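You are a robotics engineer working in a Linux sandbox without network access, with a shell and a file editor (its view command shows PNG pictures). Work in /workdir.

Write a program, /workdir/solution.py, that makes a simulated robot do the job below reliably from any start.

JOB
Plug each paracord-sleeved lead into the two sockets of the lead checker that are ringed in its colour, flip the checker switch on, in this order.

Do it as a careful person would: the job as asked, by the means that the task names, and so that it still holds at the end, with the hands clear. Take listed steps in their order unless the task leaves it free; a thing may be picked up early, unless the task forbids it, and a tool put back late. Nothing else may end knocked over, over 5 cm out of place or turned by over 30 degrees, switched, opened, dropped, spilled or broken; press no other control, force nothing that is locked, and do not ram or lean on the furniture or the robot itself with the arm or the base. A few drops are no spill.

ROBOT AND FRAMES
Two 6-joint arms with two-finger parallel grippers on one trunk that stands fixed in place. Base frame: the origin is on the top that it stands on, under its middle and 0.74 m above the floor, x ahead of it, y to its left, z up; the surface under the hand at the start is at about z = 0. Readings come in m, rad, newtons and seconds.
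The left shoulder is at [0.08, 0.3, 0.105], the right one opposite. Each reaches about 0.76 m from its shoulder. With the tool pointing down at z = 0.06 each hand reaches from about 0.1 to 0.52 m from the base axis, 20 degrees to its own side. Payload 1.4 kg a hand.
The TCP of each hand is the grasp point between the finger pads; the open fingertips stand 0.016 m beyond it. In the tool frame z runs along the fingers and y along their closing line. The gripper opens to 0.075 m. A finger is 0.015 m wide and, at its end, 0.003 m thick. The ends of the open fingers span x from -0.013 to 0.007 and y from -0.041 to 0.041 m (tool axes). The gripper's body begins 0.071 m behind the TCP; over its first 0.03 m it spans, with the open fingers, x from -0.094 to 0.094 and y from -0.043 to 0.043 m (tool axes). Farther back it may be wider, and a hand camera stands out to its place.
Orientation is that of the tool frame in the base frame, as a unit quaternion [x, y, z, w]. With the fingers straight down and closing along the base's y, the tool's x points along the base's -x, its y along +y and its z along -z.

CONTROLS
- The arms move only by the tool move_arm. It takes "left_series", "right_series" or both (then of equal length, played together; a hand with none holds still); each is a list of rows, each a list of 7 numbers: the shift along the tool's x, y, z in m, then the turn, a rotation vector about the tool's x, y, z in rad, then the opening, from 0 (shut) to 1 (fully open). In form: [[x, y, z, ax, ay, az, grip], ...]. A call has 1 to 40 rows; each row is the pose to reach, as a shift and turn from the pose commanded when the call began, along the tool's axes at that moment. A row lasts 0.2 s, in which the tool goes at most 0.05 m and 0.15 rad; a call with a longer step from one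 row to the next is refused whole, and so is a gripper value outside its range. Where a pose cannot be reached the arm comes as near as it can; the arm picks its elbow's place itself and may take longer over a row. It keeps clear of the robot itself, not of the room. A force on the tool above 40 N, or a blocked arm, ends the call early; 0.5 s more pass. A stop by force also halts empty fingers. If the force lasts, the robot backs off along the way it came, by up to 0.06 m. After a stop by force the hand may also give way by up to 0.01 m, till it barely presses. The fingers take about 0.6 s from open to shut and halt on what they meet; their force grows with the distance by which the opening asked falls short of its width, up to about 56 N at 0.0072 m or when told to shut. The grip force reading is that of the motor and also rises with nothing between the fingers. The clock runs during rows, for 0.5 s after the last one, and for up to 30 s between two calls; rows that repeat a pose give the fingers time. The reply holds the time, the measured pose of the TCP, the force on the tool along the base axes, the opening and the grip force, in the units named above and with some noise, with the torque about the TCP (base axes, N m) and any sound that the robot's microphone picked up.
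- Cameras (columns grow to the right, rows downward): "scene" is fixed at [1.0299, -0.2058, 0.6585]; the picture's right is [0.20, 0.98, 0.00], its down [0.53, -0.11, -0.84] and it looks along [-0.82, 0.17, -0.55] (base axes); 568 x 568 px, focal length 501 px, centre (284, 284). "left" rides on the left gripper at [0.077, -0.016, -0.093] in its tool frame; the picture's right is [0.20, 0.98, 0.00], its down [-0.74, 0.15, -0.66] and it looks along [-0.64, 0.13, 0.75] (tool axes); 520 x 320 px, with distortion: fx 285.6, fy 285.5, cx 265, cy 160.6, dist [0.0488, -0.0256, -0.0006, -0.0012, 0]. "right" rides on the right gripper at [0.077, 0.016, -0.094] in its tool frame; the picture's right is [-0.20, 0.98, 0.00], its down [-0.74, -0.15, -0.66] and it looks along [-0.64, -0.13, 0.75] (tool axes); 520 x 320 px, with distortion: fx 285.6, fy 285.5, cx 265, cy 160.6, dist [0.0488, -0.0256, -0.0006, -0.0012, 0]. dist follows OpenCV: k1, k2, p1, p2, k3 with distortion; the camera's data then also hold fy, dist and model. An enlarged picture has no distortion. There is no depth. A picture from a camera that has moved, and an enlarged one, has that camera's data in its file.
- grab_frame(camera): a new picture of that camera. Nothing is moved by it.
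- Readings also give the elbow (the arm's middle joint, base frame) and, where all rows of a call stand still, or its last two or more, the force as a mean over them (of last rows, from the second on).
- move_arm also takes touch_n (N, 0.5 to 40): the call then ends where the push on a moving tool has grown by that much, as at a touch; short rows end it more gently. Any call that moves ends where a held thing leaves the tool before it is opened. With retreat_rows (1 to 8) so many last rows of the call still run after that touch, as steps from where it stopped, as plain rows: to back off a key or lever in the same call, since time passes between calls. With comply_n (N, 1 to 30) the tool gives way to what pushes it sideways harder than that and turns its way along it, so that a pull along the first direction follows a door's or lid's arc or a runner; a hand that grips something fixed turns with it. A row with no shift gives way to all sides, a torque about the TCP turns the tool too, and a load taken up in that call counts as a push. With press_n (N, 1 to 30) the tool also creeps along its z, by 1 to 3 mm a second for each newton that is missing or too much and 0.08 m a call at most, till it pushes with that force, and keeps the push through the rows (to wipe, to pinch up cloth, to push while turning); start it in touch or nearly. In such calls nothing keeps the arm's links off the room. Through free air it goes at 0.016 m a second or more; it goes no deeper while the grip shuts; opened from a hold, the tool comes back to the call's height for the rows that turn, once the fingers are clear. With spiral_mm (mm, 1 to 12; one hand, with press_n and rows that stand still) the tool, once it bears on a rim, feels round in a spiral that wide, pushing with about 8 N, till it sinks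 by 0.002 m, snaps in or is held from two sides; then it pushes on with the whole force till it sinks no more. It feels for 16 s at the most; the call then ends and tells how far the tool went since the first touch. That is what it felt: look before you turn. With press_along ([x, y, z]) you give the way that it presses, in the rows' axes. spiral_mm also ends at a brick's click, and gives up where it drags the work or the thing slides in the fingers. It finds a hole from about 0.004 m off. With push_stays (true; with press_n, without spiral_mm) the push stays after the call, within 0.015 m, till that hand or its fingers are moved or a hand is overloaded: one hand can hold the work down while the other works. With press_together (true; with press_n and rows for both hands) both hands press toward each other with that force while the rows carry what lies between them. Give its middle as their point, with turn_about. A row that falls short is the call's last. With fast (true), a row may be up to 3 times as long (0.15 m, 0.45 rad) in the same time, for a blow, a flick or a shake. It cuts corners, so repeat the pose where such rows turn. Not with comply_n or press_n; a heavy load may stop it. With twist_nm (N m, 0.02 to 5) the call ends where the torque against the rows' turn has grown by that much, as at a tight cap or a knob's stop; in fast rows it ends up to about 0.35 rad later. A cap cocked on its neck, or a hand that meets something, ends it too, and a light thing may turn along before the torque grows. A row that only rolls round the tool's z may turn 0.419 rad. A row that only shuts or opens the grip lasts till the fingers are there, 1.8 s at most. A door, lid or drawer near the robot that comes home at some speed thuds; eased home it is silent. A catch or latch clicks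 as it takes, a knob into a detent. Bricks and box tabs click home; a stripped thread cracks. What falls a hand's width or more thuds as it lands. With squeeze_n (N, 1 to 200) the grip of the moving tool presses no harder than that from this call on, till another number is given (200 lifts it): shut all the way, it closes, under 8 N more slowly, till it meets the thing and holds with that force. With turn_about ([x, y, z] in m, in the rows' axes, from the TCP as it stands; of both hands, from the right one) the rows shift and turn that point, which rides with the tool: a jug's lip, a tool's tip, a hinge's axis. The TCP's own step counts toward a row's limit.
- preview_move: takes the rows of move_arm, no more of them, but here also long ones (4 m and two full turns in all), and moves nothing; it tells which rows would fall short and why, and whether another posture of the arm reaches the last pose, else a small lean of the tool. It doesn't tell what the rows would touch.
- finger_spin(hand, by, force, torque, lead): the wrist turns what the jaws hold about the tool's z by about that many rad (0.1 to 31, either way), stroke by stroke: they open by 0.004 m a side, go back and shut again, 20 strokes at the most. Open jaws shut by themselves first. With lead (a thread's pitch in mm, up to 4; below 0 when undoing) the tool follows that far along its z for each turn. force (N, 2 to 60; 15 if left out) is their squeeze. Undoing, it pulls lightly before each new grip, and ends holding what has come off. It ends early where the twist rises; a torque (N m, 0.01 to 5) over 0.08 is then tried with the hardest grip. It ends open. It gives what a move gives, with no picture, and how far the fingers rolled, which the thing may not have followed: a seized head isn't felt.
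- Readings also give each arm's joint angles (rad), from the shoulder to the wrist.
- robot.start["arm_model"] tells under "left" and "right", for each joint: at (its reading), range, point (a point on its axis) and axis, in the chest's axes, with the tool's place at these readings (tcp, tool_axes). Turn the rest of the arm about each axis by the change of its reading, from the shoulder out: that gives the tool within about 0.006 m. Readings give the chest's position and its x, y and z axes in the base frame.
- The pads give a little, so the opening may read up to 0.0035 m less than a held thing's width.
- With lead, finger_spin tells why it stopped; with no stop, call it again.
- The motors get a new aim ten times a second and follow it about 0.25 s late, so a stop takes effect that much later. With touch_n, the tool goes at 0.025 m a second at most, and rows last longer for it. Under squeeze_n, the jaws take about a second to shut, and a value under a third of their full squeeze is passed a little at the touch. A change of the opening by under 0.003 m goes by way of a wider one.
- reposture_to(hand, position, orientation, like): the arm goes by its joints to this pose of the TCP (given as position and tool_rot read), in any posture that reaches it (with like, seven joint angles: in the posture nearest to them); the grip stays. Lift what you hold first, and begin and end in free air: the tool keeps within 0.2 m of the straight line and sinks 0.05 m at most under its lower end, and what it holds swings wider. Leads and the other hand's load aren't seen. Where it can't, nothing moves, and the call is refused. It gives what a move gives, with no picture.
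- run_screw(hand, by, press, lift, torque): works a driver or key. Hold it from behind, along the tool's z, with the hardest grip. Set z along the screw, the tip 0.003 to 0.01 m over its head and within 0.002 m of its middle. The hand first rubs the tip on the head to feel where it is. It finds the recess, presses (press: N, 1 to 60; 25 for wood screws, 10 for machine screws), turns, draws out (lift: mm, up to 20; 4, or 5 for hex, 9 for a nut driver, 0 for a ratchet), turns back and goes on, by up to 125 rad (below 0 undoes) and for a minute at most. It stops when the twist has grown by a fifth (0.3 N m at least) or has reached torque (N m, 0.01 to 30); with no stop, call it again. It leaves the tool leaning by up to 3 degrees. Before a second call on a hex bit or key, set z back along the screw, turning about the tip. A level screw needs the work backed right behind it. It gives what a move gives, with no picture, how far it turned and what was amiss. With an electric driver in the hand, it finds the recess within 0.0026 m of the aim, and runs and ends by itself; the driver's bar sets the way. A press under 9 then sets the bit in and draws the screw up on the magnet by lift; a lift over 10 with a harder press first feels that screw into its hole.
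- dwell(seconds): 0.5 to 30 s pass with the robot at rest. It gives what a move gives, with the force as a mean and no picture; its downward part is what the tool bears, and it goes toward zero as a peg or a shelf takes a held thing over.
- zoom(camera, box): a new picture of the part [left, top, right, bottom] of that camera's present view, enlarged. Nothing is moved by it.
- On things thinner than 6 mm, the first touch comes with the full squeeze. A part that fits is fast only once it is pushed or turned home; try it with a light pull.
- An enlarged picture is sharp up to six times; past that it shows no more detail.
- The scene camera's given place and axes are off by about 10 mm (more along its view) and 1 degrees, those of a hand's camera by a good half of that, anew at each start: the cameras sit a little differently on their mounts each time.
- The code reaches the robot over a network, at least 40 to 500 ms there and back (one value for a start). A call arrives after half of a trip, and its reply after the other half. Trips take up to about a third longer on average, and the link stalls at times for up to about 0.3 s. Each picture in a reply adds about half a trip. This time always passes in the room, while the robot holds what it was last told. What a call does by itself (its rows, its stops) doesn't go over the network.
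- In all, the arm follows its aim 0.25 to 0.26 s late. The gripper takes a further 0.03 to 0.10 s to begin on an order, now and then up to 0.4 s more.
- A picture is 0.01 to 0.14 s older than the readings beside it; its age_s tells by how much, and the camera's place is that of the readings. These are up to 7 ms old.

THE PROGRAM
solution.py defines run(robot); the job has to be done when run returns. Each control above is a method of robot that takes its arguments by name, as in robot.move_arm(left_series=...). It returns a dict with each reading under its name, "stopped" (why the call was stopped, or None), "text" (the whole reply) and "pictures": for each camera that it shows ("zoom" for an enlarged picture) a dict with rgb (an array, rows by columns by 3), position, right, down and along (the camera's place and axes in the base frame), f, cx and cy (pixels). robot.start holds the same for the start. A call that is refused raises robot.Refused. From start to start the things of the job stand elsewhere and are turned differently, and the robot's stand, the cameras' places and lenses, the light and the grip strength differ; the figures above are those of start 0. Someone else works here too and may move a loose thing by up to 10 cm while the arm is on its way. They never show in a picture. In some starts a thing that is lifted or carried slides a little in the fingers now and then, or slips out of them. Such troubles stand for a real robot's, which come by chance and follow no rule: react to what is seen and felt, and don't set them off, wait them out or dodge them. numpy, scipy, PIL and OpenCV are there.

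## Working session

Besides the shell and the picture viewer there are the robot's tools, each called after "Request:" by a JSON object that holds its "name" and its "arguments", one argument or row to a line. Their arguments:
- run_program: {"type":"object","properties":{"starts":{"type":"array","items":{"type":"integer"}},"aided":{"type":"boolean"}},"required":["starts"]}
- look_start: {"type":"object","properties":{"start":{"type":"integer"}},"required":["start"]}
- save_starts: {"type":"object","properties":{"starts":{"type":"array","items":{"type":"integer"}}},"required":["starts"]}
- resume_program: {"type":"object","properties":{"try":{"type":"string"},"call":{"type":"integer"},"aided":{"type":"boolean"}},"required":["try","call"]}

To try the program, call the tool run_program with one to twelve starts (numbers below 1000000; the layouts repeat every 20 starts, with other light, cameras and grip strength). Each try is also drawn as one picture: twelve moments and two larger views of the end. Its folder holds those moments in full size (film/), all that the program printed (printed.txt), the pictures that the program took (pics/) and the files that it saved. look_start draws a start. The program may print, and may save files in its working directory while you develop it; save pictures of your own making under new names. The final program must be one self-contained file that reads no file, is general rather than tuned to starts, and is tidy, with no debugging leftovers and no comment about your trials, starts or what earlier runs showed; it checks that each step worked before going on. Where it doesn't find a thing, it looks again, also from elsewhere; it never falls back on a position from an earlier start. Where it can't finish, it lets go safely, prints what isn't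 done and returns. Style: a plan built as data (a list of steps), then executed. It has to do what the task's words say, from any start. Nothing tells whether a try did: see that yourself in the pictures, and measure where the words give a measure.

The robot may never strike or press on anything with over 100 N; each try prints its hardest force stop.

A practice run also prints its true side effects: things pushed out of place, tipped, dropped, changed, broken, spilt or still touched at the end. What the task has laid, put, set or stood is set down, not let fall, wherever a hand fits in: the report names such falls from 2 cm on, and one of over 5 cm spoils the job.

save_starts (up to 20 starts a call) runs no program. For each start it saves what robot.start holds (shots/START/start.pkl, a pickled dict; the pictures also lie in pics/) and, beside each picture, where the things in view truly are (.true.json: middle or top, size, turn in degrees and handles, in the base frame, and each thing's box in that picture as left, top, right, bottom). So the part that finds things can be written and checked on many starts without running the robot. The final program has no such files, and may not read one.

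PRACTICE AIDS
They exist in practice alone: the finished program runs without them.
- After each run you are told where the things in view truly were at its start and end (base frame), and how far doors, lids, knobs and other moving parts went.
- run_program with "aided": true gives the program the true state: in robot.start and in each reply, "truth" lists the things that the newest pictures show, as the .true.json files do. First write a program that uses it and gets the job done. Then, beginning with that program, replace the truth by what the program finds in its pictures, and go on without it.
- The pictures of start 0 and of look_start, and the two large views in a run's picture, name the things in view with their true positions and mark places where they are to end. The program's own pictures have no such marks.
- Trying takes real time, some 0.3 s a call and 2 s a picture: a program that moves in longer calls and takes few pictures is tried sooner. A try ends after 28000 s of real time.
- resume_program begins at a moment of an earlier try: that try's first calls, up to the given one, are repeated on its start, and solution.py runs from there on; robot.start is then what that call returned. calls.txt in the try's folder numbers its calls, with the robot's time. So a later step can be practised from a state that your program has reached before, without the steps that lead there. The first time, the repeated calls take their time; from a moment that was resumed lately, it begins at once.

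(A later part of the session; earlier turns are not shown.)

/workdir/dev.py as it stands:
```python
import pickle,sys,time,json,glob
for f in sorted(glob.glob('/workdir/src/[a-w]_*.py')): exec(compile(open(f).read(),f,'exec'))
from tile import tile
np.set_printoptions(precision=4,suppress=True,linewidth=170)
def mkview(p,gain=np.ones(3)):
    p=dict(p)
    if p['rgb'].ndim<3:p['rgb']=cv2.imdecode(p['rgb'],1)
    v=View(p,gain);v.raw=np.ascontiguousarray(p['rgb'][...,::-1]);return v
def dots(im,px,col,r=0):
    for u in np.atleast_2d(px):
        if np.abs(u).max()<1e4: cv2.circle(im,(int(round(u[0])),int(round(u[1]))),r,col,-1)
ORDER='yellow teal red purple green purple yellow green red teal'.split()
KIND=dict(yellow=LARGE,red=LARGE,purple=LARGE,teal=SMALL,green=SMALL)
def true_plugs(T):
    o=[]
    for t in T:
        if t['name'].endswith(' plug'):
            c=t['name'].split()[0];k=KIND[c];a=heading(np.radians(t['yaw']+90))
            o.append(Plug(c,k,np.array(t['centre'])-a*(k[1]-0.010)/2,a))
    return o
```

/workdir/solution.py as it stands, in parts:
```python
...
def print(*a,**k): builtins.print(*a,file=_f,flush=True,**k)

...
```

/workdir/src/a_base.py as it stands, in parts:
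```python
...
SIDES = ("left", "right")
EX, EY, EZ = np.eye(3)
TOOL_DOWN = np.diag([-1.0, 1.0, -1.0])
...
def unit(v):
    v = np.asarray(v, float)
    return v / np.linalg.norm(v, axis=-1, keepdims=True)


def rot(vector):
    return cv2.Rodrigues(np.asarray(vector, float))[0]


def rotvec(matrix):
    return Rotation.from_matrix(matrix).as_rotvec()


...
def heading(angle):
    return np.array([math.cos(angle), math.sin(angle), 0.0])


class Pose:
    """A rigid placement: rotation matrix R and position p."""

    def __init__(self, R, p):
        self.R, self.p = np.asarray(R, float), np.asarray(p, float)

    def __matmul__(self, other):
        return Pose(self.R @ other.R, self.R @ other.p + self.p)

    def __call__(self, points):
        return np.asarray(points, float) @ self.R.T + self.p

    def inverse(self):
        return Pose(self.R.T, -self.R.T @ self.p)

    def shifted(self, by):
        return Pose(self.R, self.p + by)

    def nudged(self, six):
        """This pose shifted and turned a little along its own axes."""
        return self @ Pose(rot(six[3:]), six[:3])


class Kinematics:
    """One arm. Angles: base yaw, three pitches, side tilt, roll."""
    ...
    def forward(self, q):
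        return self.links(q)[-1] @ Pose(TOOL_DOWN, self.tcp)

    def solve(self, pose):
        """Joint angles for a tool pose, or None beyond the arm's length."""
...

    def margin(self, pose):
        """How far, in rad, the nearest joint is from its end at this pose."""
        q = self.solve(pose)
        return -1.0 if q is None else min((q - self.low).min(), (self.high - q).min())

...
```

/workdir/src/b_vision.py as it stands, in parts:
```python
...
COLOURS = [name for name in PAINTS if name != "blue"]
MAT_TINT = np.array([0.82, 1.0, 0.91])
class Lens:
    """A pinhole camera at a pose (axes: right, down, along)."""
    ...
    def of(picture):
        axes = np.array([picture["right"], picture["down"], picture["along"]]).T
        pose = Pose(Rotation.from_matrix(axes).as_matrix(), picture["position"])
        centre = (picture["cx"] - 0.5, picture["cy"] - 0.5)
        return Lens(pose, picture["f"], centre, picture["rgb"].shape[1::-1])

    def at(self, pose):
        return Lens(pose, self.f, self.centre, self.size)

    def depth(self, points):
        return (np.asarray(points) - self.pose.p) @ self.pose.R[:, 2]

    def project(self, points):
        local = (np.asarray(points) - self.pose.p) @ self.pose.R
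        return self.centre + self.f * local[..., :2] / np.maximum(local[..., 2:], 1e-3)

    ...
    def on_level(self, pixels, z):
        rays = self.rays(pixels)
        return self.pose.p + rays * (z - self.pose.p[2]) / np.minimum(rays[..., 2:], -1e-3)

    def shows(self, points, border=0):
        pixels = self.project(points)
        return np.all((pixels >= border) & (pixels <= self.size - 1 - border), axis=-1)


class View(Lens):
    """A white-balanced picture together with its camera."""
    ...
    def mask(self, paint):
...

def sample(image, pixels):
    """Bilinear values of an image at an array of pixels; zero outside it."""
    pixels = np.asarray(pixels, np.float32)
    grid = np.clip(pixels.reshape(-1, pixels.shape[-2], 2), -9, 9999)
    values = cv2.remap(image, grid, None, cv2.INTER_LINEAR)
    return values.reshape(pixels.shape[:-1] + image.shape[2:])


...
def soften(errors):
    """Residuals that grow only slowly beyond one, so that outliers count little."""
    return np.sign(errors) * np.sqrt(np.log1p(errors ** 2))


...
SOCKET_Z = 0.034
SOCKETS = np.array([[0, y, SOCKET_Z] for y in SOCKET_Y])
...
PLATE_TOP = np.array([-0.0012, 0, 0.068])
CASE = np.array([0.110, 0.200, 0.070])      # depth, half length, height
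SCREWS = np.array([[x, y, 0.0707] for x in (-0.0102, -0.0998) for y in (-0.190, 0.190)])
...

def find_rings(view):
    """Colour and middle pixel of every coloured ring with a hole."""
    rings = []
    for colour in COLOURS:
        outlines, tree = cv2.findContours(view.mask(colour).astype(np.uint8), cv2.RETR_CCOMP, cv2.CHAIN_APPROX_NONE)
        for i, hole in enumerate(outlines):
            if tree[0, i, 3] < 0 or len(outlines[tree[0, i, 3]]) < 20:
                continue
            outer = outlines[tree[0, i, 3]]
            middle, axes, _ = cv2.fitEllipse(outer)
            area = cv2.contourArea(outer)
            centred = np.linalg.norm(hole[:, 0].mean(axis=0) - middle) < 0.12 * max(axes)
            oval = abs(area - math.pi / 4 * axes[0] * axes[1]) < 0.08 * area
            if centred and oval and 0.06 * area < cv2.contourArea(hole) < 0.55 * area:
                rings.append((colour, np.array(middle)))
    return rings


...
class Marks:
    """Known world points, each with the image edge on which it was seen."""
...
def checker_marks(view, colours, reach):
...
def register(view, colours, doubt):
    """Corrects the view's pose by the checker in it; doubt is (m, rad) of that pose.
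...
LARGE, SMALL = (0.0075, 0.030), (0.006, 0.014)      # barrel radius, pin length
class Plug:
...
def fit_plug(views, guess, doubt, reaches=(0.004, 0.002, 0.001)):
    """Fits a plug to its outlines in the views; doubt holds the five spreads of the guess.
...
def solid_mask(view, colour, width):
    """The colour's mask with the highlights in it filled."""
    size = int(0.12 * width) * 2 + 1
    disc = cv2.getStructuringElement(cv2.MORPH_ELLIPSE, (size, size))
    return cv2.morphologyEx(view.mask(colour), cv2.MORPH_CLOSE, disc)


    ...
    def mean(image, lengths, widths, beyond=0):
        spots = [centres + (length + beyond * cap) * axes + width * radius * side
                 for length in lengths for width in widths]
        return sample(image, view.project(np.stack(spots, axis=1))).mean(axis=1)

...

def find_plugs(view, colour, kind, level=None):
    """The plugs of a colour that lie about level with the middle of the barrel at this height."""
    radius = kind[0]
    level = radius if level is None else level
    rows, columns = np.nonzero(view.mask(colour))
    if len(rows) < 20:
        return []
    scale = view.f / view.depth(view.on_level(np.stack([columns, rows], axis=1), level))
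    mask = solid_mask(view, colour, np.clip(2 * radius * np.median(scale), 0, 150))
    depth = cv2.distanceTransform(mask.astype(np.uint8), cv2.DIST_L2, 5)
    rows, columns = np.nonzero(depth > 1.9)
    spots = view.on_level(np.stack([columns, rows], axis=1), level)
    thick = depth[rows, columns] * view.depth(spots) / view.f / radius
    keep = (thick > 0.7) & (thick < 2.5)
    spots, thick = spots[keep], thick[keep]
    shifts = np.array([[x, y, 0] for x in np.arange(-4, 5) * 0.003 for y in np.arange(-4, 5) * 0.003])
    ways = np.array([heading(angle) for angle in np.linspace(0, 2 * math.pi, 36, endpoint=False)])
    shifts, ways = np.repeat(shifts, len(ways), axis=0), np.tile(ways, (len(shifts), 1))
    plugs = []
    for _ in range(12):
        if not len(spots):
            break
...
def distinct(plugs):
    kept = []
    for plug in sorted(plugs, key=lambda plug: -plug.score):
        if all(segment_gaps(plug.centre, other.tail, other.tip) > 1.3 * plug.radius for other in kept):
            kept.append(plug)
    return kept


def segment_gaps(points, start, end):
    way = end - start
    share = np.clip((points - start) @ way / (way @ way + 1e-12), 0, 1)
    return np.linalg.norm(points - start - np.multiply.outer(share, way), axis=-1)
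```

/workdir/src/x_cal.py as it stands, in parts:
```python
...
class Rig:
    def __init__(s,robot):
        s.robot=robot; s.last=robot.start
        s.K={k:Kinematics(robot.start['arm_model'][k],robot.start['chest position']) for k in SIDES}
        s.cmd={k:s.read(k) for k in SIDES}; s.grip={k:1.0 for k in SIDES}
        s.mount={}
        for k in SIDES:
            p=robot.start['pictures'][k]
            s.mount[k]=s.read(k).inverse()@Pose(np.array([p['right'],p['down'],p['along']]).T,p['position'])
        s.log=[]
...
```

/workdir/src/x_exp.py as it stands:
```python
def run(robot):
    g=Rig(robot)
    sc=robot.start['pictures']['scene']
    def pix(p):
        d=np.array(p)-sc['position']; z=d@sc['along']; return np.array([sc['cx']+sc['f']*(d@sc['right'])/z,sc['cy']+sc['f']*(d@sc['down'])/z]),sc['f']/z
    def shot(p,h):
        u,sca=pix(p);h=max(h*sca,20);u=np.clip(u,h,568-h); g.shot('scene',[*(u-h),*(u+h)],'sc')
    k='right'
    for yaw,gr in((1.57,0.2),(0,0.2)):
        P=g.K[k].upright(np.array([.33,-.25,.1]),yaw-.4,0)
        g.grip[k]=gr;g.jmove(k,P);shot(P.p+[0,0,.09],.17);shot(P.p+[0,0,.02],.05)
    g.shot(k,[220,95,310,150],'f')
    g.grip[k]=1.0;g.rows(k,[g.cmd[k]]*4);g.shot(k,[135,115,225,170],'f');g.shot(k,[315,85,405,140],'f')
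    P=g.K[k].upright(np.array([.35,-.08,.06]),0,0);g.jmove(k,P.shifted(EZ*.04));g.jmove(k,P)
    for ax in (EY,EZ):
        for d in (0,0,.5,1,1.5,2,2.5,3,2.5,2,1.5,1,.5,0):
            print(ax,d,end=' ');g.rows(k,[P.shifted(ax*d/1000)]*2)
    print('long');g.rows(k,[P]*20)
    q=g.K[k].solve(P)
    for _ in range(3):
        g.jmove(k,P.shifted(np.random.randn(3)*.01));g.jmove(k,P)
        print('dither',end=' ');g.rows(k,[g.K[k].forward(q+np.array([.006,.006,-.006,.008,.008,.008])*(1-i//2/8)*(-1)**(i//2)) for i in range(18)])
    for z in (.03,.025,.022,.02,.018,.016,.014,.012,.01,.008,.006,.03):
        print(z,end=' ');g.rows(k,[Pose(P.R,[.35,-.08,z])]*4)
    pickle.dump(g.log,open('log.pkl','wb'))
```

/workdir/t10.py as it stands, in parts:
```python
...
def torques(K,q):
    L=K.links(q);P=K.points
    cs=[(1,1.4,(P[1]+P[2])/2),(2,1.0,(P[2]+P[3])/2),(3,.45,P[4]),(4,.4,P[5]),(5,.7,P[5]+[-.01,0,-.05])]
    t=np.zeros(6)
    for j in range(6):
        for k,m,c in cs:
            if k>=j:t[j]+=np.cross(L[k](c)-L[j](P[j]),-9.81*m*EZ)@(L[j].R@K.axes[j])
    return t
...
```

View /workdir/v/a.jpg

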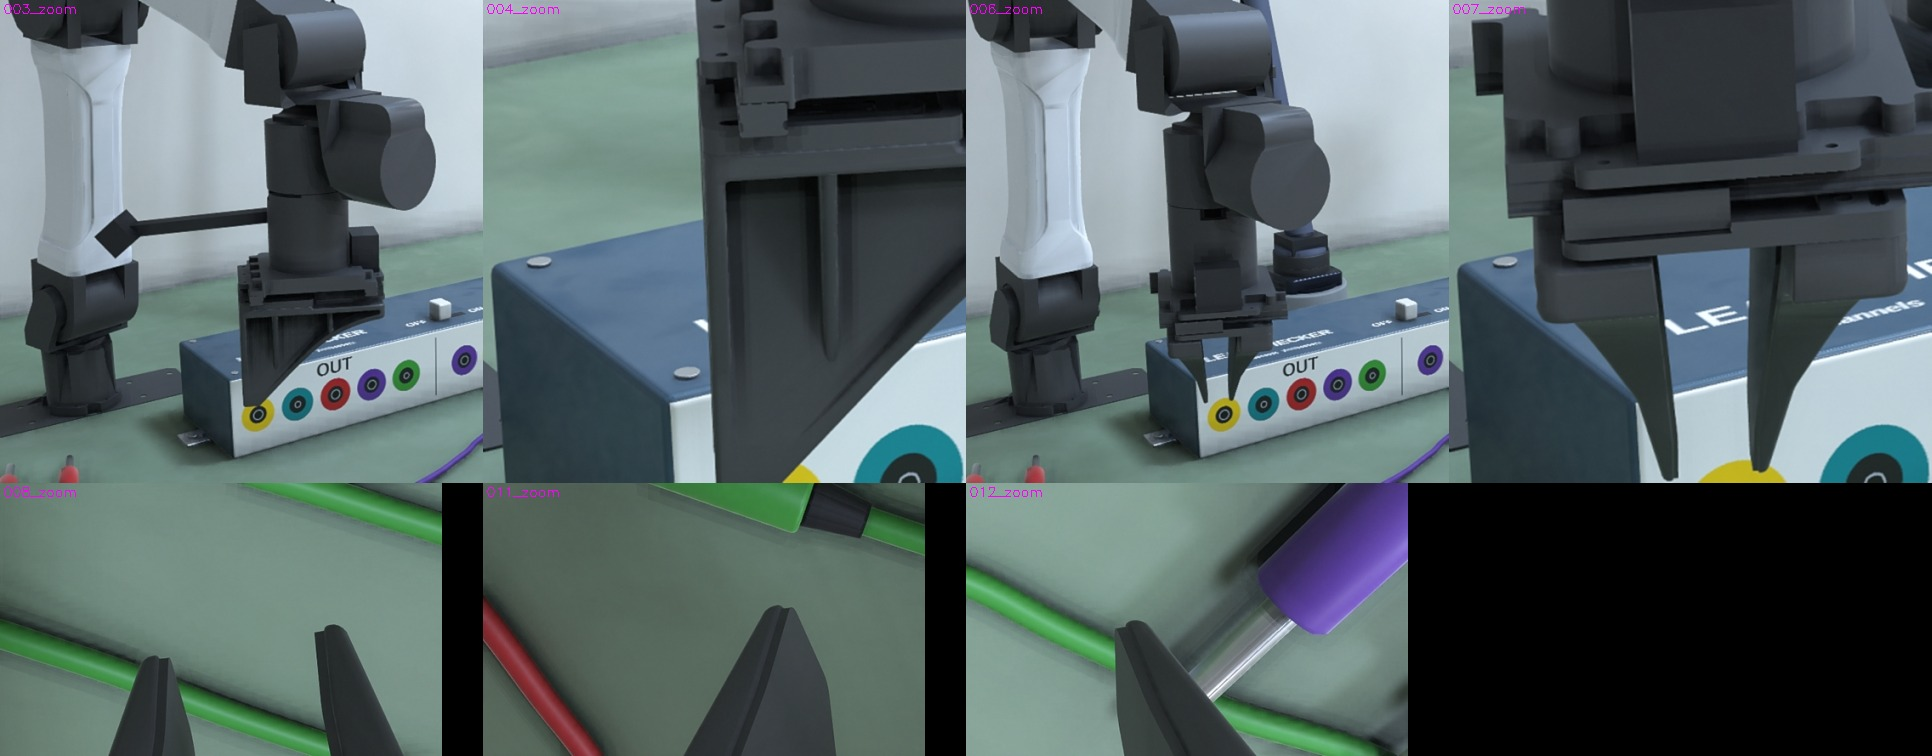

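```bash
cd /workdir; df -h . | tail -1; python3 - <<'E'
p='src/b_vision.py';s=open(p).read()
s=s.replace('''    """The colour's mask with the highlights in it filled."""
    size = int(0.12 * width) * 2 + 1
    disc = cv2.getStructuringElement(cv2.MORPH_ELLIPSE, (size, size))
    return cv2.morphologyEx(view.mask(colour), cv2.MORPH_CLOSE, disc)
''','''    """The colour's mask, filled where a highlight or another cord lies on it."""
    def closed(share):
        size = int(share * width) * 2 + 1
        disc = cv2.getStructuringElement(cv2.MORPH_ELLIPSE, (size, size))
        return cv2.morphologyEx(view.mask(colour), cv2.MORPH_CLOSE, disc)
    others = cv2.dilate(sum(view.mask(other) for other in COLOURS if other != colour), np.ones((5, 5)))
    return np.maximum(closed(0.12), closed(0.45) * (others > 0))
''')
s=s.replace('''def find_plugs(view, colour, kind, level=None):
    """The plugs of a colour that lie about level with the middle of the barrel at this height."""
    radius = kind[0]
    level = radius if level is None else level
''','''def find_plugs(view, colour, kind, wanted):
    """The plugs of a colour that lie on the table at places for which wanted(places) holds."""
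    radius = level = kind[0]
''').replace("np.clip(2 * radius * np.median(scale), 0, 150)","np.clip(2 * radius * np.median(scale), 0, 80)")
s=s.replace("keep = (thick > 0.7) & (thick < 2.5)","keep = (thick > 0.68) & (thick < 2.5) & wanted(spots) & ~behind_checker(view.pose.p, spots)")
s=s.replace('''def find_rings(view):''','''def behind_checker(eye, points):
    """Which points the checker's case hides from the eye."""
    rays = points - eye + 1e-12
    ends = np.array([(CASE_LOW - eye) / rays, (CASE_HIGH - eye) / rays])
    return ends.min(axis=0).max(axis=-1) < np.minimum(ends.max(axis=0).min(axis=-1), 1)


def box_gaps(points, low, high):
    return np.linalg.norm(points - np.clip(points, low, high), axis=-1)


def find_rings(view):''')
s=s.replace("CASE = np.array([0.110, 0.200, 0.070])      # depth, half length, height","CASE_LOW, CASE_HIGH = np.array([-0.11, -0.2, 0]), np.array([0, 0.2, 0.07])")
s=s.replace('''def sample(image, pixels):''','''def white_balance(picture):
    """Channel gains that give the bench mat its usual tint."""
    rgb = cv2.blur(np.asarray(picture["rgb"], np.float32) / 255, (5, 5))
    hue, saturation, value = cv2.split(cv2.cvtColor(rgb, cv2.COLOR_RGB2HSV))
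    mat = (np.abs(hue - 135) < 50) & (np.abs(saturation - 0.22) < 0.115) & (value > 0.3)
    if mat.mean() < 0.03:
        return np.ones(3)
    return np.clip(MAT_TINT / np.median(rgb[mat] / rgb[mat][:, 1:2], axis=0), 0.85, 1.18)


def sample(image, pixels):''')
open(p,'w').write(s)
p='src/a_base.py';s=open(p).read()
s=s[:s.index("    def margin(self")]+'''    def margin(self, q):
        """How far, in rad, the nearest joint is from its end."""
        return -1.0 if q is None else min((q - self.low).min(), (self.high - q).min())

    def weight_torques(self, q):
        """Rough torques of the arm's own weight about its joints."""
        links, p = self.links(q), self.points
        middles = [p[0], (p[1] + p[2]) / 2, (p[2] + p[3]) / 2, p[4], p[5], p[5] - [0.01, 0, 0.05]]
        middles = np.array([link(middle) for link, middle in zip(links, middles)])
        weights = np.array([0, 13.7, 9.8, 4.4, 3.9, 6.9])
        return np.array([np.cross(EZ, weights[j:] @ (middles[j:] - links[j](p[j]))) @ links[j].R @ self.axes[j]
                         for j in range(6)])
'''
s=s.replace('''class Pose:''','''def attitude(yaw=0.0, roll=0.0, pitch=0.0):
    """Fingers down with the camera toward -x, then pitched, rolled and yawed."""
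    return rot(yaw * EZ) @ rot(roll * EX) @ rot(pitch * EY) @ TOOL_DOWN


class Pose:''').replace('''    def nudged(self, six):''','''    def turned(self, vector, about):
        turn = rot(vector)
        return Pose(turn @ self.R, about + turn @ (self.p - about))

    def nudged(self, six):''')
open(p,'w').write(s)
E
mv src/x_cal.py src/x_exp.py v/
cat > src/c_arm.py <<'E'


# ---------------------------------------------------------------- an arm

FULL_OPENING = 0.075
FINGER_END = 0.016
FINGER_CORNER = np.array([0.0065, 0.0012, 0.0158])      # y counts from the pad outward
CRUISE_Z = 0.135

# How an arm departs from its readings: usual value and spread of each term.
ERROR_TERMS = np.array(
    [(0, .03), (0, .03), (0, .003), (0, .006), (-.02, .007), (0, .03)]              # its stand
    + [(0, 1e-6), (.01, .012), (0, .008), (0, .04), (0, .035), (0, .035)]           # joint zeros
    + [(0, .005)] * 3 + [(0, .005)] * 3                                             # camera mount
    + [(.0006, .0004), (.0006, .0004), (.009, .004), (.008, .006)]                  # give per N m
    + [(.0018, .0005), (.002, .003)]                                                # play
    + [(0, .002), (0, .002)])                                                       # wrist offset


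class Setback(Exception):
    """A step did not work out this time."""


class Arm:
    """Moves one arm in the world frame, and learns from its camera where it truly is."""

    def __init__(self, robot, side):
        start = robot.start
        self.robot, self.side = robot, side
        self.kin = Kinematics(start["arm_model"][side], start["chest position"])
        self.lens = Lens.of(start["pictures"][side])
        self.gain = white_balance(start["pictures"][side])
        self.origin = Pose(np.eye(3), np.zeros(3))
        self.errors = np.zeros(len(ERROR_TERMS))
        self.sightings, self.corners = [], None
        self.q = self.kin.angles(start[f"{side}_joint angles"])
        self.play = np.zeros(6)
        self.read(start)
        self.mount = self.reading.inverse() @ self.lens.pose
        self.opening = self.width

    # -- where it is

    def read(self, reply):
        q = self.kin.angles(reply[f"{self.side}_joint angles"])
        self.play = np.clip(self.play + (q - self.q) / 0.002, -1, 1)
        self.q = q
        self.reading = Pose(self.kin.forward(q).R, reply[f"{self.side}_position"])
        self.width = reply[f"{self.side}_gripper_width"]
        self.force = self.origin.R @ reply.get(f"{self.side}_mean force", reply[f"{self.side}_ft_force"])

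    def posture(self):
        q = self.kin.solve(self.reading)
        q = self.q if q is None or np.abs(q - self.q).max() > 0.02 else q
        return q, self.kin.weight_torques(q), self.play

    def stand(self, errors):
        turn, base = rot(errors[3:6]), self.kin.points[0]
        return self.origin @ Pose(turn, errors[:3] + base - turn @ base)

    @staticmethod
    def bend(errors, torques, play):
        """True joint angles less the readings."""
        bend = errors[6:12] - play * [errors[22], 4e-4, 2e-4, 2e-4, 4e-4, 4e-4]
        bend[1:5] += errors[18:22] * torques[1:5]
        bend[4] += errors[23] * math.tanh(torques[4] / 0.05)
        return bend

    @staticmethod
    def skew(errors, q):
        return rot(q[0] * EZ)[:, :2] @ errors[24:26]

    def tool_at(self, errors, q, torques, play):
        true = self.kin.forward(q + self.bend(errors, torques, play))
        return self.stand(errors) @ true.shifted(self.skew(errors, q))

    def pose_of(self, q):
        return self.tool_at(self.errors, q, self.kin.weight_torques(q), np.zeros(6))

    @property
    def pose(self):
        return self.tool_at(self.errors, *self.posture())

    @property
    def camera(self):
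        """The camera's pose in the tool frame."""
        return self.mount.nudged(self.errors[12:18])

    @property
    def base(self):
        return self.stand(self.errors)(self.kin.base)

    def angles_for(self, pose, rounds=2):
        """The joint readings at which the tool truly has this pose, or None."""
        pose = self.stand(self.errors).inverse() @ pose
        q = self.kin.solve(pose)
        if q is None:
            return None
        q = q - self.errors[6:12]
        for _ in range(rounds):
            true = self.kin.solve(pose.shifted(-self.skew(self.errors, q)))
            if true is None:
                return None
            q = true - self.bend(self.errors, self.kin.weight_torques(q), np.zeros(6))
        return q

    def reaches(self, pose, spare=0.05):
        """Whether the joints allow this pose, with the hand clear of its own arm."""
        q = self.angles_for(pose, rounds=0)
        if self.kin.margin(q) < spare or q[2] < -1.05:
            return False
        links = self.kin.links(q)
        parts = (links[-1] @ Pose(TOOL_DOWN, self.kin.tcp))([self.mount.p * 1.1, [0, 0, -0.06]])
        shoulder, elbow = links[1](self.kin.points[1:3])
        return min(segment_gaps(parts, self.kin.base, shoulder).min() - 0.07,
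                   segment_gaps(parts, shoulder, elbow).min() - 0.06) > 0

    def leaned(self, pose, spare=0.05):
        """The pose, leaning as little as is needed to reach it; None if no lean will do."""
        hinge = unit(np.cross(pose.p - self.base, EZ))
        way = 1 if np.linalg.norm((pose.p - self.base)[:2]) > 0.2 else -1
        for lean in np.concatenate([way * np.arange(0, 0.9, 0.03), -way * np.arange(0.03, 0.9, 0.03)]):
            trial = pose.turned(hinge * lean, pose.p)
            if self.reaches(trial, spare):
                return trial
        return None

    # -- what it sees

    def look(self, point=None, radius=None):
        """A picture from the hand, enlarged to this radius round a point if one is given."""
        pose = self.pose @ self.camera
        view = photograph(self.robot, self.side, self.lens.at(pose), self.gain, point, radius)
        view.posture = self.posture()
        return view

    def remember(self, view, marks, noise):
        """Keeps what marks (good to noise pixels each) tell about the camera's pose."""
        errors = marks.errors(view)
        slopes = np.array([marks.errors(view.at(view.pose.nudged(step))) - errors for step in 1e-6 * np.eye(6)])
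        basis, slopes = np.linalg.qr(slopes.T / 1e-6 / noise)
        wobble = slopes * np.repeat([0.0003, 0.0008], 3)
        whiten = np.linalg.inv(np.linalg.cholesky(np.eye(len(slopes)) + wobble @ wobble.T))
        self.sightings.append((view.posture, view.pose.inverse(), whiten @ slopes, whiten @ basis.T @ errors / noise))

    def calibrate(self):
        usual, spread = ERROR_TERMS.T

        def cost(x, limit):
            errors = usual + x * spread
            camera, parts = self.mount.nudged(errors[12:18]), [x]
            for posture, inverse, slopes, offsets in self.sightings:
                off = inverse @ self.tool_at(errors, *posture) @ camera
                misfit = slopes @ np.concatenate([off.p, cv2.Rodrigues(off.R)[0][:, 0]]) + offsets
                parts.append(limit * soften(misfit / limit))
            if self.corners is not None:
                lens, points, pixels = self.corners
                parts.append((lens.at(camera).project(points) - pixels).ravel() / 0.7)
            return np.concatenate(parts)

        x = (self.errors - usual) / spread
        for limit in (100, 2.5) if len(self.sightings) < 6 else (2.5,):
            x = least_squares(cost, x, args=(limit,), diff_step=None, x_scale=1.0, ftol=1e-3, max_nfev=12,
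                              jac=lambda x, limit: slopes_of(lambda x: cost(x, limit), x)).x
        self.errors = usual + x * spread

    # -- how it moves

    def send(self, angles, **options):
        """Goes through these joint readings, a row each; returns why it ended early, or None."""
        aim = self.reading
        for first in range(0, len(angles), 40):
            inverse, rows = aim.inverse(), []
            for q in angles[first:first + 40]:
                aim = self.kin.forward(q)
                step = inverse @ aim
                rows.append([*map(float, step.p), *map(float, rotvec(step.R)), self.grip])
            trouble = self.command(rows, **options)
            if trouble:
                return trouble
        return None

    @property
    def grip(self):
        return float(np.clip(self.opening / FULL_OPENING, 0, 1))

    def command(self, rows, **options):
        try:
            reply = self.robot.move_arm(**{f"{self.side}_series": rows}, **options)
        except self.robot.Refused as refusal:
            raise Setback(f"a move was refused ({refusal})") from refusal
        self.read(reply)
        return reply["stopped"] or next((key for key in reply if "out of reach" in key), None)

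    def pause(self, rows=3, **options):
        return self.command([[0, 0, 0, 0, 0, 0, self.grip]] * rows, **options)

    def set_opening(self, opening, **options):
        self.opening = opening
        return self.pause(4, **options)

    def track(self, goals, stride):
        """Joint readings along straight lines through the goals, leaning where the wrist must."""
        here = self.posture()[0]
        angles, start = [here], self.pose_of(here)
        for goal in goals:
            first, last = angles[-1], self.angles_for(goal)
            if self.kin.margin(last) < 0:
                raise Setback("a pose is out of reach")
            turn = rotvec(goal.R @ start.R.T)
            wide = np.abs(last - first)[3:].max() > 0.8
            count = int(max(np.linalg.norm(goal.p - start.p) / 0.02, np.abs(last - first).max() / 0.15)) + 1
            for share in np.arange(1, count) / count:
                R = self.pose_of(first + share * (last - first)).R if wide else rot(share * turn) @ start.R
                between = self.leaned(Pose(R, start.p + share * (goal.p - start.p)), spare=0.015)
                q = None if between is None else self.angles_for(between)
                if q is not None:
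                    angles.append(q)
            angles.append(last)
            start = goal
        return self.paced(np.array(angles), stride)

    def paced(self, angles, stride):
        """Resamples a joint path into rows of at most stride metres, easing in and out."""
        poses = [self.kin.forward(q) for q in angles]
        efforts = [max(np.linalg.norm(b.p - a.p) / stride, np.linalg.norm(rotvec(b.R @ a.R.T)) / 0.12,
                       np.abs(dq).max() / 0.16, 1e-6) for a, b, dq in zip(poses, poses[1:], np.diff(angles, axis=0))]
        marks = np.concatenate([[0], np.cumsum(efforts)])
        steps = np.cumsum([0.5] + [1] * int(marks[-1]) + [0.5])
        return list(np.array([np.interp(steps / steps[-1] * marks[-1], marks, joint) for joint in angles.T]).T)

    def glide(self, *goals, stride=0.03, settle=False):
        """Goes through the goals; with settle, a fading shake frees the joints of their friction."""
        angles = self.track(goals, stride)
        shake = np.array([.006, .006, -.006, .008, .008, .008])
        ending = [shake * (1 - i // 2 / 7) * (-1) ** (i // 2) for i in range(14)] if settle else []
        trouble = self.send(angles + [angles[-1] + offset for offset in ending + [0, 0]])
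        if settle:
            self.play = np.zeros(6)
        if trouble:
            raise Setback(f"the {self.side} arm stopped early ({trouble})")

    def above(self, pose, z):
        raised = self.leaned(pose.shifted(max(z - pose.p[2], 0) * EZ))
        if raised is None:
            raise Setback("there is no way up from a pose")
        return raised

    def travel(self, goal, settle=False):
        """Takes the empty hand to a pose, over everything on the table."""
        here = self.pose
        if np.linalg.norm((goal.p - here.p)[:2]) < 0.03 and np.linalg.norm(rotvec(goal.R @ here.R.T)) < 0.35:
            self.glide(goal, settle=settle)
        else:
            self.glide(self.above(here, CRUISE_Z), self.above(goal, CRUISE_Z), goal, stride=0.04, settle=settle)

    def park(self):
        """Draws the arm back to where it hides nothing from the scene camera."""
        goal = Pose(self.origin.R @ attitude(pitch=-0.45), self.base + self.origin.R @ [0.2, 0, 0.2])
        if np.linalg.norm(goal.p - self.pose.p) > 0.02:
            self.travel(goal)


def slopes_of(function, x):
    middle = function(x)
    return np.array([function(x + step) - middle for step in 0.02 * np.eye(len(x))]).T / 0.02


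def photograph(robot, camera, lens, gain, point=None, radius=None):
    """An undistorted picture from a camera at lens, of all that it sees or of a point's surroundings."""
    half, middle = lens.size / 2, lens.size / 2
    if point is not None:
        share = radius * lens.f / max(lens.depth(point), 0.02) / half.min()
        half = half * np.clip(share, 1 / 6, 1)
        middle = np.clip(lens.project(point) + 0.5, half, lens.size - half)
    box = [int(round(edge)) for edge in (*(middle - half), *(middle + half))]
    view = View(robot.zoom(camera=camera, box=box)["pictures"]["zoom"], gain)
    view.pose = lens.pose
    return view


def finger_corners(width):
    return np.array([FINGER_CORNER * [1, way, 1] + way * width / 2 * EY for way in (-1, 1)])


def find_finger_corners(views, lens, points):
    """The fingers' front corners in pictures that differ only in their background."""
    light = np.max([view.value / np.percentile(view.value, 70) for view in views], axis=0)
    dark = cv2.morphologyEx((light < 0.6).astype(np.uint8), cv2.MORPH_OPEN, np.ones((3, 3)))
    labels = cv2.connectedComponents(dark)[1]
    pixels = np.argwhere(np.isin(labels, labels[-3][labels[-3] > 0]))[:, ::-1]
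    corners = []
    for point in points:
        expected = lens.project(point)
        way = unit(expected - lens.project(point - [0.005, 0, 0.01]))
        near = pixels[np.linalg.norm(pixels - expected, axis=1) < 0.025 * lens.f / lens.depth(point)]
        if len(near) < 50:
            return None
        ahead = near @ way
        corners.append(near[ahead > ahead.max() - 3].mean(axis=0) + 1.5 * way)
    shifts = np.array(corners) - lens.project(points)
    span = np.linalg.norm(corners[0] - corners[1])
    return np.array(corners) if np.linalg.norm(shifts[0] - shifts[1]) < 0.16 * span else None
E
cat > src/d_job.py <<'E'


# ---------------------------------------------------------------- the job

KNOB_Z = 0.079


class Bench:
    """The robot at the checker: what it knows of the scene, and the steps of the job."""

    def __init__(self, robot):
        self.robot = robot
        self.arms = [Arm(robot, side) for side in SIDES]
        self.scene = Lens.of(robot.start["pictures"]["scene"])
        self.gain = white_balance(robot.start["pictures"]["scene"])
        self.colours, self.kinds = [], {}
        self.filled = set()
        self.tiles = []

    def look(self, point=None, radius=None):
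        return photograph(self.robot, "scene", self.scene, self.gain, point, radius)

    def park(self):
        for arm in self.arms:
            arm.park()

    # -- finding the checker

    def find_checker(self):
        """Finds the sockets and makes the checker's frame the world frame."""
        self.park()
        view = self.look()
        blue = cv2.morphologyEx(view.mask("blue"), cv2.MORPH_OPEN, np.ones((5, 5))).astype(np.uint8)
        _, _, stats, middles = cv2.connectedComponentsWithStats(blue)
        spots = view.on_level(middles[1:], CASE_HIGH[2])
        between = np.mean([arm.base for arm in self.arms], axis=0)
        for index in np.argsort(-stats[1:, cv2.CC_STAT_AREA] * (np.linalg.norm(spots - between, axis=1) < 0.6))[:3]:
            view = self.look(spots[index], 0.24)
            rings = sorted(find_rings(view), key=lambda ring: ring[1][0])
            if sorted(colour for colour, _ in rings) == sorted(2 * COLOURS):
                break
        else:
            raise Setback("the checker's ten sockets are not in sight")
        colours = [colour for colour, _ in rings]
        places = view.on_level(np.array([pixel for _, pixel in rings]), SOCKET_Z)
        along = places[-1] - places[0]
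        rough = Pose(rot(math.atan2(-along[0], along[1]) * EZ), places.mean(axis=0) * [1, 1, 0])
        view.pose = rough.inverse() @ self.scene.pose
        if register(view, colours, (0.02, 0.02)) is None:
            raise Setback("the checker does not look as expected")
        lens = self.scene.at(view.pose)
        close = [photograph(self.robot, "scene", lens, self.gain, np.array([-0.035, y, 0.055]), 0.1)
                 for y in (-0.13, 0, 0.13)]
        marks = [checker_marks(view, colours, 4) for view in close]
        fit = least_squares(lambda x: np.concatenate(
            [soften(m.errors(v.at(lens.pose.nudged(0.01 * x))) / 0.5) for m, v in zip(marks, close)] + [x]),
            np.zeros(6), method="lm")
        pose = lens.pose.nudged(0.01 * fit.x)
        for view in close:
            view.pose = pose
        self.scene, self.colours = self.scene.at(pose), colours
        self.kinds = {colour: self.socket_kind(close, colour) for colour in COLOURS}
        for arm in self.arms:
            arm.origin = rough.inverse() @ arm.origin

    def sockets(self, colour):
        return [i for i, ring in enumerate(self.colours) if ring == colour]

    def socket_kind(self, views, colour):
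        """Which size of plug a colour's sockets take, by the bright collar round their bores."""
        turns = np.linspace(0, 2 * math.pi, 32, endpoint=False)[:, None]
        circle = np.cos(turns) * EY + np.sin(turns) * EZ
        large, small = (sum(sample(view.value, view.project(socket + radius * circle)).mean()
                            for socket in SOCKETS[self.sockets(colour)] for view in views if view.shows(socket, 30))
                        for radius in (0.0042, 0.0027))
        return LARGE if large > small else SMALL

    # -- finding the leads

    def survey(self):
        """New pictures of the whole table."""
        self.park()
        origin = self.arms[0].origin
        self.tiles = [self.look(origin([x, y, 0]), 0.2) for x in (0.24, 0.48) for y in (-0.36, -0.12, 0.12, 0.36)]

    def on_table(self, eye, places):
        """Which places, as seen from the eye, are within the arms' range and not a plug in its socket."""
        free = np.min([np.linalg.norm(places - arm.base, axis=1) for arm in self.arms], axis=0) < 0.68
        rays = unit(places - eye)
        for socket, x in itertools.product(self.filled, (0.005, 0.015, 0.025)):
            free &= np.linalg.norm(np.cross(rays, SOCKETS[socket] + x * EX - eye), axis=1) > 0.009
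        return free

    def loose_plugs(self, views, colour):
        """The plugs of a colour that lie on the table, the clearest first."""
        plugs = []
        for view in views:
            def wanted(places):
                new = np.all([np.linalg.norm(places - plug.centre, axis=1) > 0.011
                              for plug in plugs if plug.score > 0.85] + [view.shows(places, 10)], axis=0)
                return new & self.on_table(view.pose.p, places)
            plugs += find_plugs(view, colour, self.kinds[colour], wanted)
        return distinct(plugs)[:len(set(self.sockets(colour)) - self.filled)]

    # -- learning where the hands truly are

    def viewpoint(self, arm, eye, target, ray):
        """The tool pose with the camera at the eye and the target on this ray of its picture."""
        way, sight = TOOL_DOWN @ arm.camera.R @ unit(ray), unit(target - eye)
        pitch = math.atan2(way[2], way[0]) - math.asin(np.clip(sight[2] / math.hypot(way[0], way[2]), -1, 1))
        way = rot(pitch * EY) @ way
        R = attitude(yaw=math.atan2(sight[1], sight[0]) - math.atan2(way[1], way[0]), pitch=pitch)
        return Pose(R, eye - R @ arm.camera.p)

    def checker_viewpoints(self, arm, count):
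        """Poses, as unlike as can be, from which the hand's camera sees the sockets."""
        side, poses = np.sign(arm.base[1]), []
        for x, y, z, back, across in itertools.product((0.1, 0.16, 0.22), np.arange(-0.02, 0.36, 0.06),
                                                       (0.17, 0.21, 0.25), (0.1, 0.17), (-0.3, 0.3)):
            target = np.array([0, side * np.clip(y - back, -0.12, 0.12), 0.045])
            pose = self.viewpoint(arm, np.array([x, side * y, z]), target, (across, -0.28, 1))
            if pose.p[2] > 0.12 and arm.reaches(pose, 0.13):
                poses.append(pose)
        if not poses:
            raise Setback(f"the {arm.side} hand cannot look at the sockets")
        angles = np.array([arm.angles_for(pose, rounds=0) for pose in poses])
        chosen = [np.argmin([np.linalg.norm(pose.p - [0.1, side * 0.15, 0.2]) for pose in poses])]
        while len(chosen) < min(count, len(poses)):
            chosen.append(np.linalg.norm(angles[:, None] - angles[chosen], axis=2).min(axis=1).argmax())
        return [poses[i] for i in chosen]

    def learn_arm(self, side):
        """Calibrates an arm by the checker, the plugs and its own fingertips in its camera."""
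        arm = self.arms[SIDES.index(side)]
        arm.opening, seen = FULL_OPENING, 0
        for pose in self.checker_viewpoints(arm, 9):
            if arm.reaches(pose):
                arm.travel(pose)
                view = arm.look()
                marks = register(view, self.colours, (0.025, 0.05) if seen < 2 else (0.008, 0.02))
                if marks is not None and (seen or len(find_rings(view)) > 1):
                    arm.remember(view, marks, 0.8)
                    arm.calibrate()
                    seen += 1
        if seen < 4:
            raise Setback(f"the {side} camera saw too little of the checker")
        plugs = [plug for colour in COLOURS for plug in self.loose_plugs(self.tiles, colour) if plug.score > 0.8]
        fingers, inward = [], -np.sign(arm.base[1])
        for reach, swing, turn in ((0.4, 0.55, -0.6), (0.3, 0.1, 0.9), (0.24, -0.2, -0.5), (0.22, 0.1, 0.1)):
            place = arm.base + reach * heading(inward * swing) + 0.125 * EZ
            arm.travel(arm.leaned(Pose(attitude(yaw=inward * (swing + turn)), place)))
            self.sight_plugs(arm, arm.look(), plugs)
            view = photograph(self.robot, side, arm.lens.at(arm.mount), arm.gain, 0.01 * EZ, 0.042)
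            fingers.append(view)
        points = finger_corners(arm.width)
        pixels = find_finger_corners(fingers, fingers[0], points)
        if pixels is None:
            raise Setback(f"the {side} fingertips were not found")
        arm.corners = (fingers[0].at(arm.mount), points, pixels)
        arm.calibrate()
        arm.park()

    def sight_plugs(self, arm, view, plugs):
        """Takes plugs whose places the scene camera gave as landmarks for the hand's camera."""
        for plug in plugs:
            if view.shows(plug.centre, 30) and view.depth(plug.centre) < 0.35:
                seen = fit_plug([view], plug, np.array([.004, .004, .0001, .05, .01]), (0.005, 0.003, 0.0015))
                if seen.score > 0.7:
                    marks = Marks(np.array([plug.centre] * 2), view.project([seen.centre] * 2), np.eye(2))
                    arm.remember(view, marks, 0.0008 * view.f / view.depth(plug.centre))
E
cat > src/y_dev.py <<'E'


# ---- development harness
import pickle as _pickle, time as _time, traceback as _tb, os as _os
np.set_printoptions(precision=2,suppress=True,linewidth=200)
_LOG=None
def log(*a):
    if _LOG is None: print(*a)
    else: print(*a,file=_LOG,flush=True)
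class Rec:
    def __init__(s,robot):
        s.r=robot;s.start=robot.start;s.Refused=robot.Refused;s.n=0;s.f=open('calls.pkl','wb');s.truth=robot.start.get('truth');s.clock=0
        _pickle.dump(dict(robot.start),s.f)
    def __getattr__(s,name):
        def call(**kw):
            s.n+=1
            try: r=getattr(s.r,name)(**kw)
            except s.r.Refused as e:
                _pickle.dump((name,kw,str(e)),s.f);log(s.n,'REFUSED',e);raise
            d=dict(r);d['pictures']={k:{a:b for a,b in p.items() if a!='rgb'} for k,p in r['pictures'].items()}
            _pickle.dump((name,kw,d),s.f);s.f.flush();s.last=r
            if r['pictures']: s.truth=r.get('truth')
            s.clock=r.get('clock',s.clock)
            if name!='zoom':
                x={k:v for k,v in r.items() if v is not None and not k.startswith(('left_','right_','chest','text','clock','truth','pictures')) and 'joints allow' not in k}
                if x: log(f'  [{s.n}]',x)
            return r
        return call
def harness(main):
    def run(robot):
        global _LOG,REC
        _LOG=open('log.txt','w');REC=Rec(robot);t=_time.time()
        try: main(REC)
        except Exception: log(_tb.format_exc());print('CRASH')
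        log('real',_time.time()-t,'cpu',_time.process_time())
    return run
E
cat > src/z_exp1.py <<'E'
def main(robot):
    b=Bench(robot);b.find_checker();log(b.colours,b.kinds);b.survey()
    for s in SIDES: b.learn_arm(s)
    for a in b.arms: log(a.side,len(a.sightings),a.errors*1000)
    log('calls',robot.n)
run=harness(main)
E
cat > mk.sh <<'E'
#!/bin/bash
cd /workdir; cat src/[a-w]_*.py > solution.py
if [ -n "$1" ]; then cat src/y_dev.py src/z_$1.py >> solution.py; fi
python3 -c "import ast;ast.parse(open('solution.py').read())"; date
E
chmod +x mk.sh; ./mk.sh exp1
cat >> dev.py <<'E'
class Replay:
    """Plays a recorded try back to the program."""
    class Refused(Exception): pass
    def __init__(s,d):
        d=glob.glob(f'/workdir/runs/{d}')[0];f=open(d+'/calls.pkl','rb');s.start=pickle.load(f);s.calls=[];s.n=0;s.dir=d;s.clock=0;s.truth=s.start.get('truth')
        try:
            while True:s.calls.append(pickle.load(f))
        except EOFError: pass
        files=iter(sorted(glob.glob(d+'/pics/*_zoom.png'),key=lambda p:int(p.split('/')[-1].split('_')[0])))
        s.files={i+1:next(files,None) for i,c in enumerate(s.calls) if c[0]=='zoom' and not isinstance(c[2],str)}
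    def pic(s,n): return dict(s.calls[n-1][2]['pictures']['zoom'],rgb=cv2.imread(s.files[n])[...,::-1])
    def __getattr__(s,name):
        def call(**kw):
            n,k,r=s.calls[s.n];s.n+=1
            assert n==name,(s.n,n,name)
            if isinstance(r,str): raise s.Refused(r)
            if n=='zoom': r=dict(r,pictures={'zoom':s.pic(s.n)});s.truth=r.get('truth')
            s.last=r;s.clock=r.get('clock',s.clock)
            return r
        return call
def bgr(v): return np.ascontiguousarray((np.clip(v.rgb,0,1)*255).astype(np.uint8)[...,::-1])
E
cat > t12.py <<'E'
from dev import *
class Fake:
    Refused=KeyError
    def __init__(s): s.start=pickle.load(open('shots/0/start.pkl','rb'))
b=Bench(Fake())
for org in([.25,-.033,0],[.3,.067,0]):
  for a in b.arms:
    a.origin=Pose(np.eye(3),-np.array(org))
    def send(angles,a=a,**k):
        P=[a.reading]+[a.kin.forward(q) for q in angles]
        print(len(angles),round(max(np.linalg.norm(y.p-x.p) for x,y in zip(P,P[1:])),3),round(max(np.linalg.norm(rotvec(y.R@x.R.T)) for x,y in zip(P,P[1:])),3),round(min(a.kin.margin(q) for q in angles),3),angles[-1],P[-1].p)
        a.q=angles[-1];a.reading=P[-1]
    a.send=send;t=time.time();a.park()
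    if a.side=='right':
        for p in b.checker_viewpoints(a,9):a.travel(p)
    print(time.time()-t)
E
python3 t12.py
```

```text
/dev/vda        252G  1.6G   80G   2% /
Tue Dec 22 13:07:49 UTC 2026
9 0.028 0.082 0.113 [ 0.0002 -0.4662  0.3218 -0.3056 -0.0001 -0.0002] [0.2601 0.3    0.2   ]
0.027356624603271484
9 0.028 0.082 0.113 [ 0.0003 -0.4665  0.3222 -0.3057 -0.0001 -0.0002] [ 0.2601 -0.3     0.2   ]
19 0.012 0.117 0.153 [ 0.4464  0.1394 -0.0143 -0.1881  0.3669  1.3966] [ 0.336  -0.1466  0.1508]
9 0.033 0.022 0.173 [ 0.8196  0.4873 -0.3436 -0.3872  0.4258  1.0293] [0.3291 0.0383 0.1233]
10 0.038 0.0 0.124 [ 0.2152  0.0778  0.1766 -0.1933  0.4832  1.7017] [ 0.329  -0.2017  0.1233]
8 0.036 0.073 0.122 [ 0.8079  0.3621 -0.2297 -0.1954  0.1903  1.2491] [ 0.3198 -0.0421  0.1335]
7 0.009 0.099 0.174 [ 0.7     0.3237 -0.1205 -0.4129  0.4656  1.1281] [ 0.3314 -0.0203  0.1256]
7 0.023 0.098 0.182 [ 0.6812  0.2047 -0.0263 -0.2164  0.1967  1.378 ] [ 0.3198 -0.1021  0.1335]
7 0.009 0.098 0.188 [ 0.563   0.2037  0.0286 -0.3721  0.4895  1.28  ] [ 0.3314 -0.0803  0.1256]
7 0.023 0.098 0.168 [ 0.5221  0.0824  0.114  -0.2025  0.2002  1.5403] [ 0.3198 -0.1621  0.1335]
6 0.027 0.091 0.163 [ 0.6053  0.2413 -0.1349 -0.2289  0.3521  1.2276] [ 0.336  -0.0866  0.1508]
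0.2805826663970947
0.0008571147918701172
19 0.015 0.117 0.208 [ 0.0003 -0.4665  0.3222 -0.3057 -0.0001 -0.0002] [ 0.2601 -0.3     0.2   ]
20 0.015 0.114 0.196 [ 0.4449  0.3585 -0.1731 -0.2616  0.5023  1.4135] [ 0.3814 -0.1003  0.1256]
7 0.037 0.0 0.195 [ 0.6963  0.6122 -0.5458 -0.2743  0.4664  1.1321] [0.3814 0.0197 0.1256]
6 0.029 0.0 0.196 [ 0.5808  0.4614 -0.3166 -0.294   0.4869  1.26  ] [ 0.3814 -0.0403  0.1256]
7 0.032 0.036 0.17 [ 0.2524  0.311  -0.1332 -0.2044  0.5967  1.5235] [ 0.3913 -0.1556  0.1359]
5 0.034 0.099 0.175 [ 0.4533  0.3563 -0.1644 -0.2564  0.4828  1.4326] [ 0.379  -0.1017  0.1233]
7 0.038 0.01 0.178 [ 0.6963  0.6122 -0.5458 -0.2743  0.4664  1.1321] [0.3814 0.0197 0.1256]
0.23096489906311035
```

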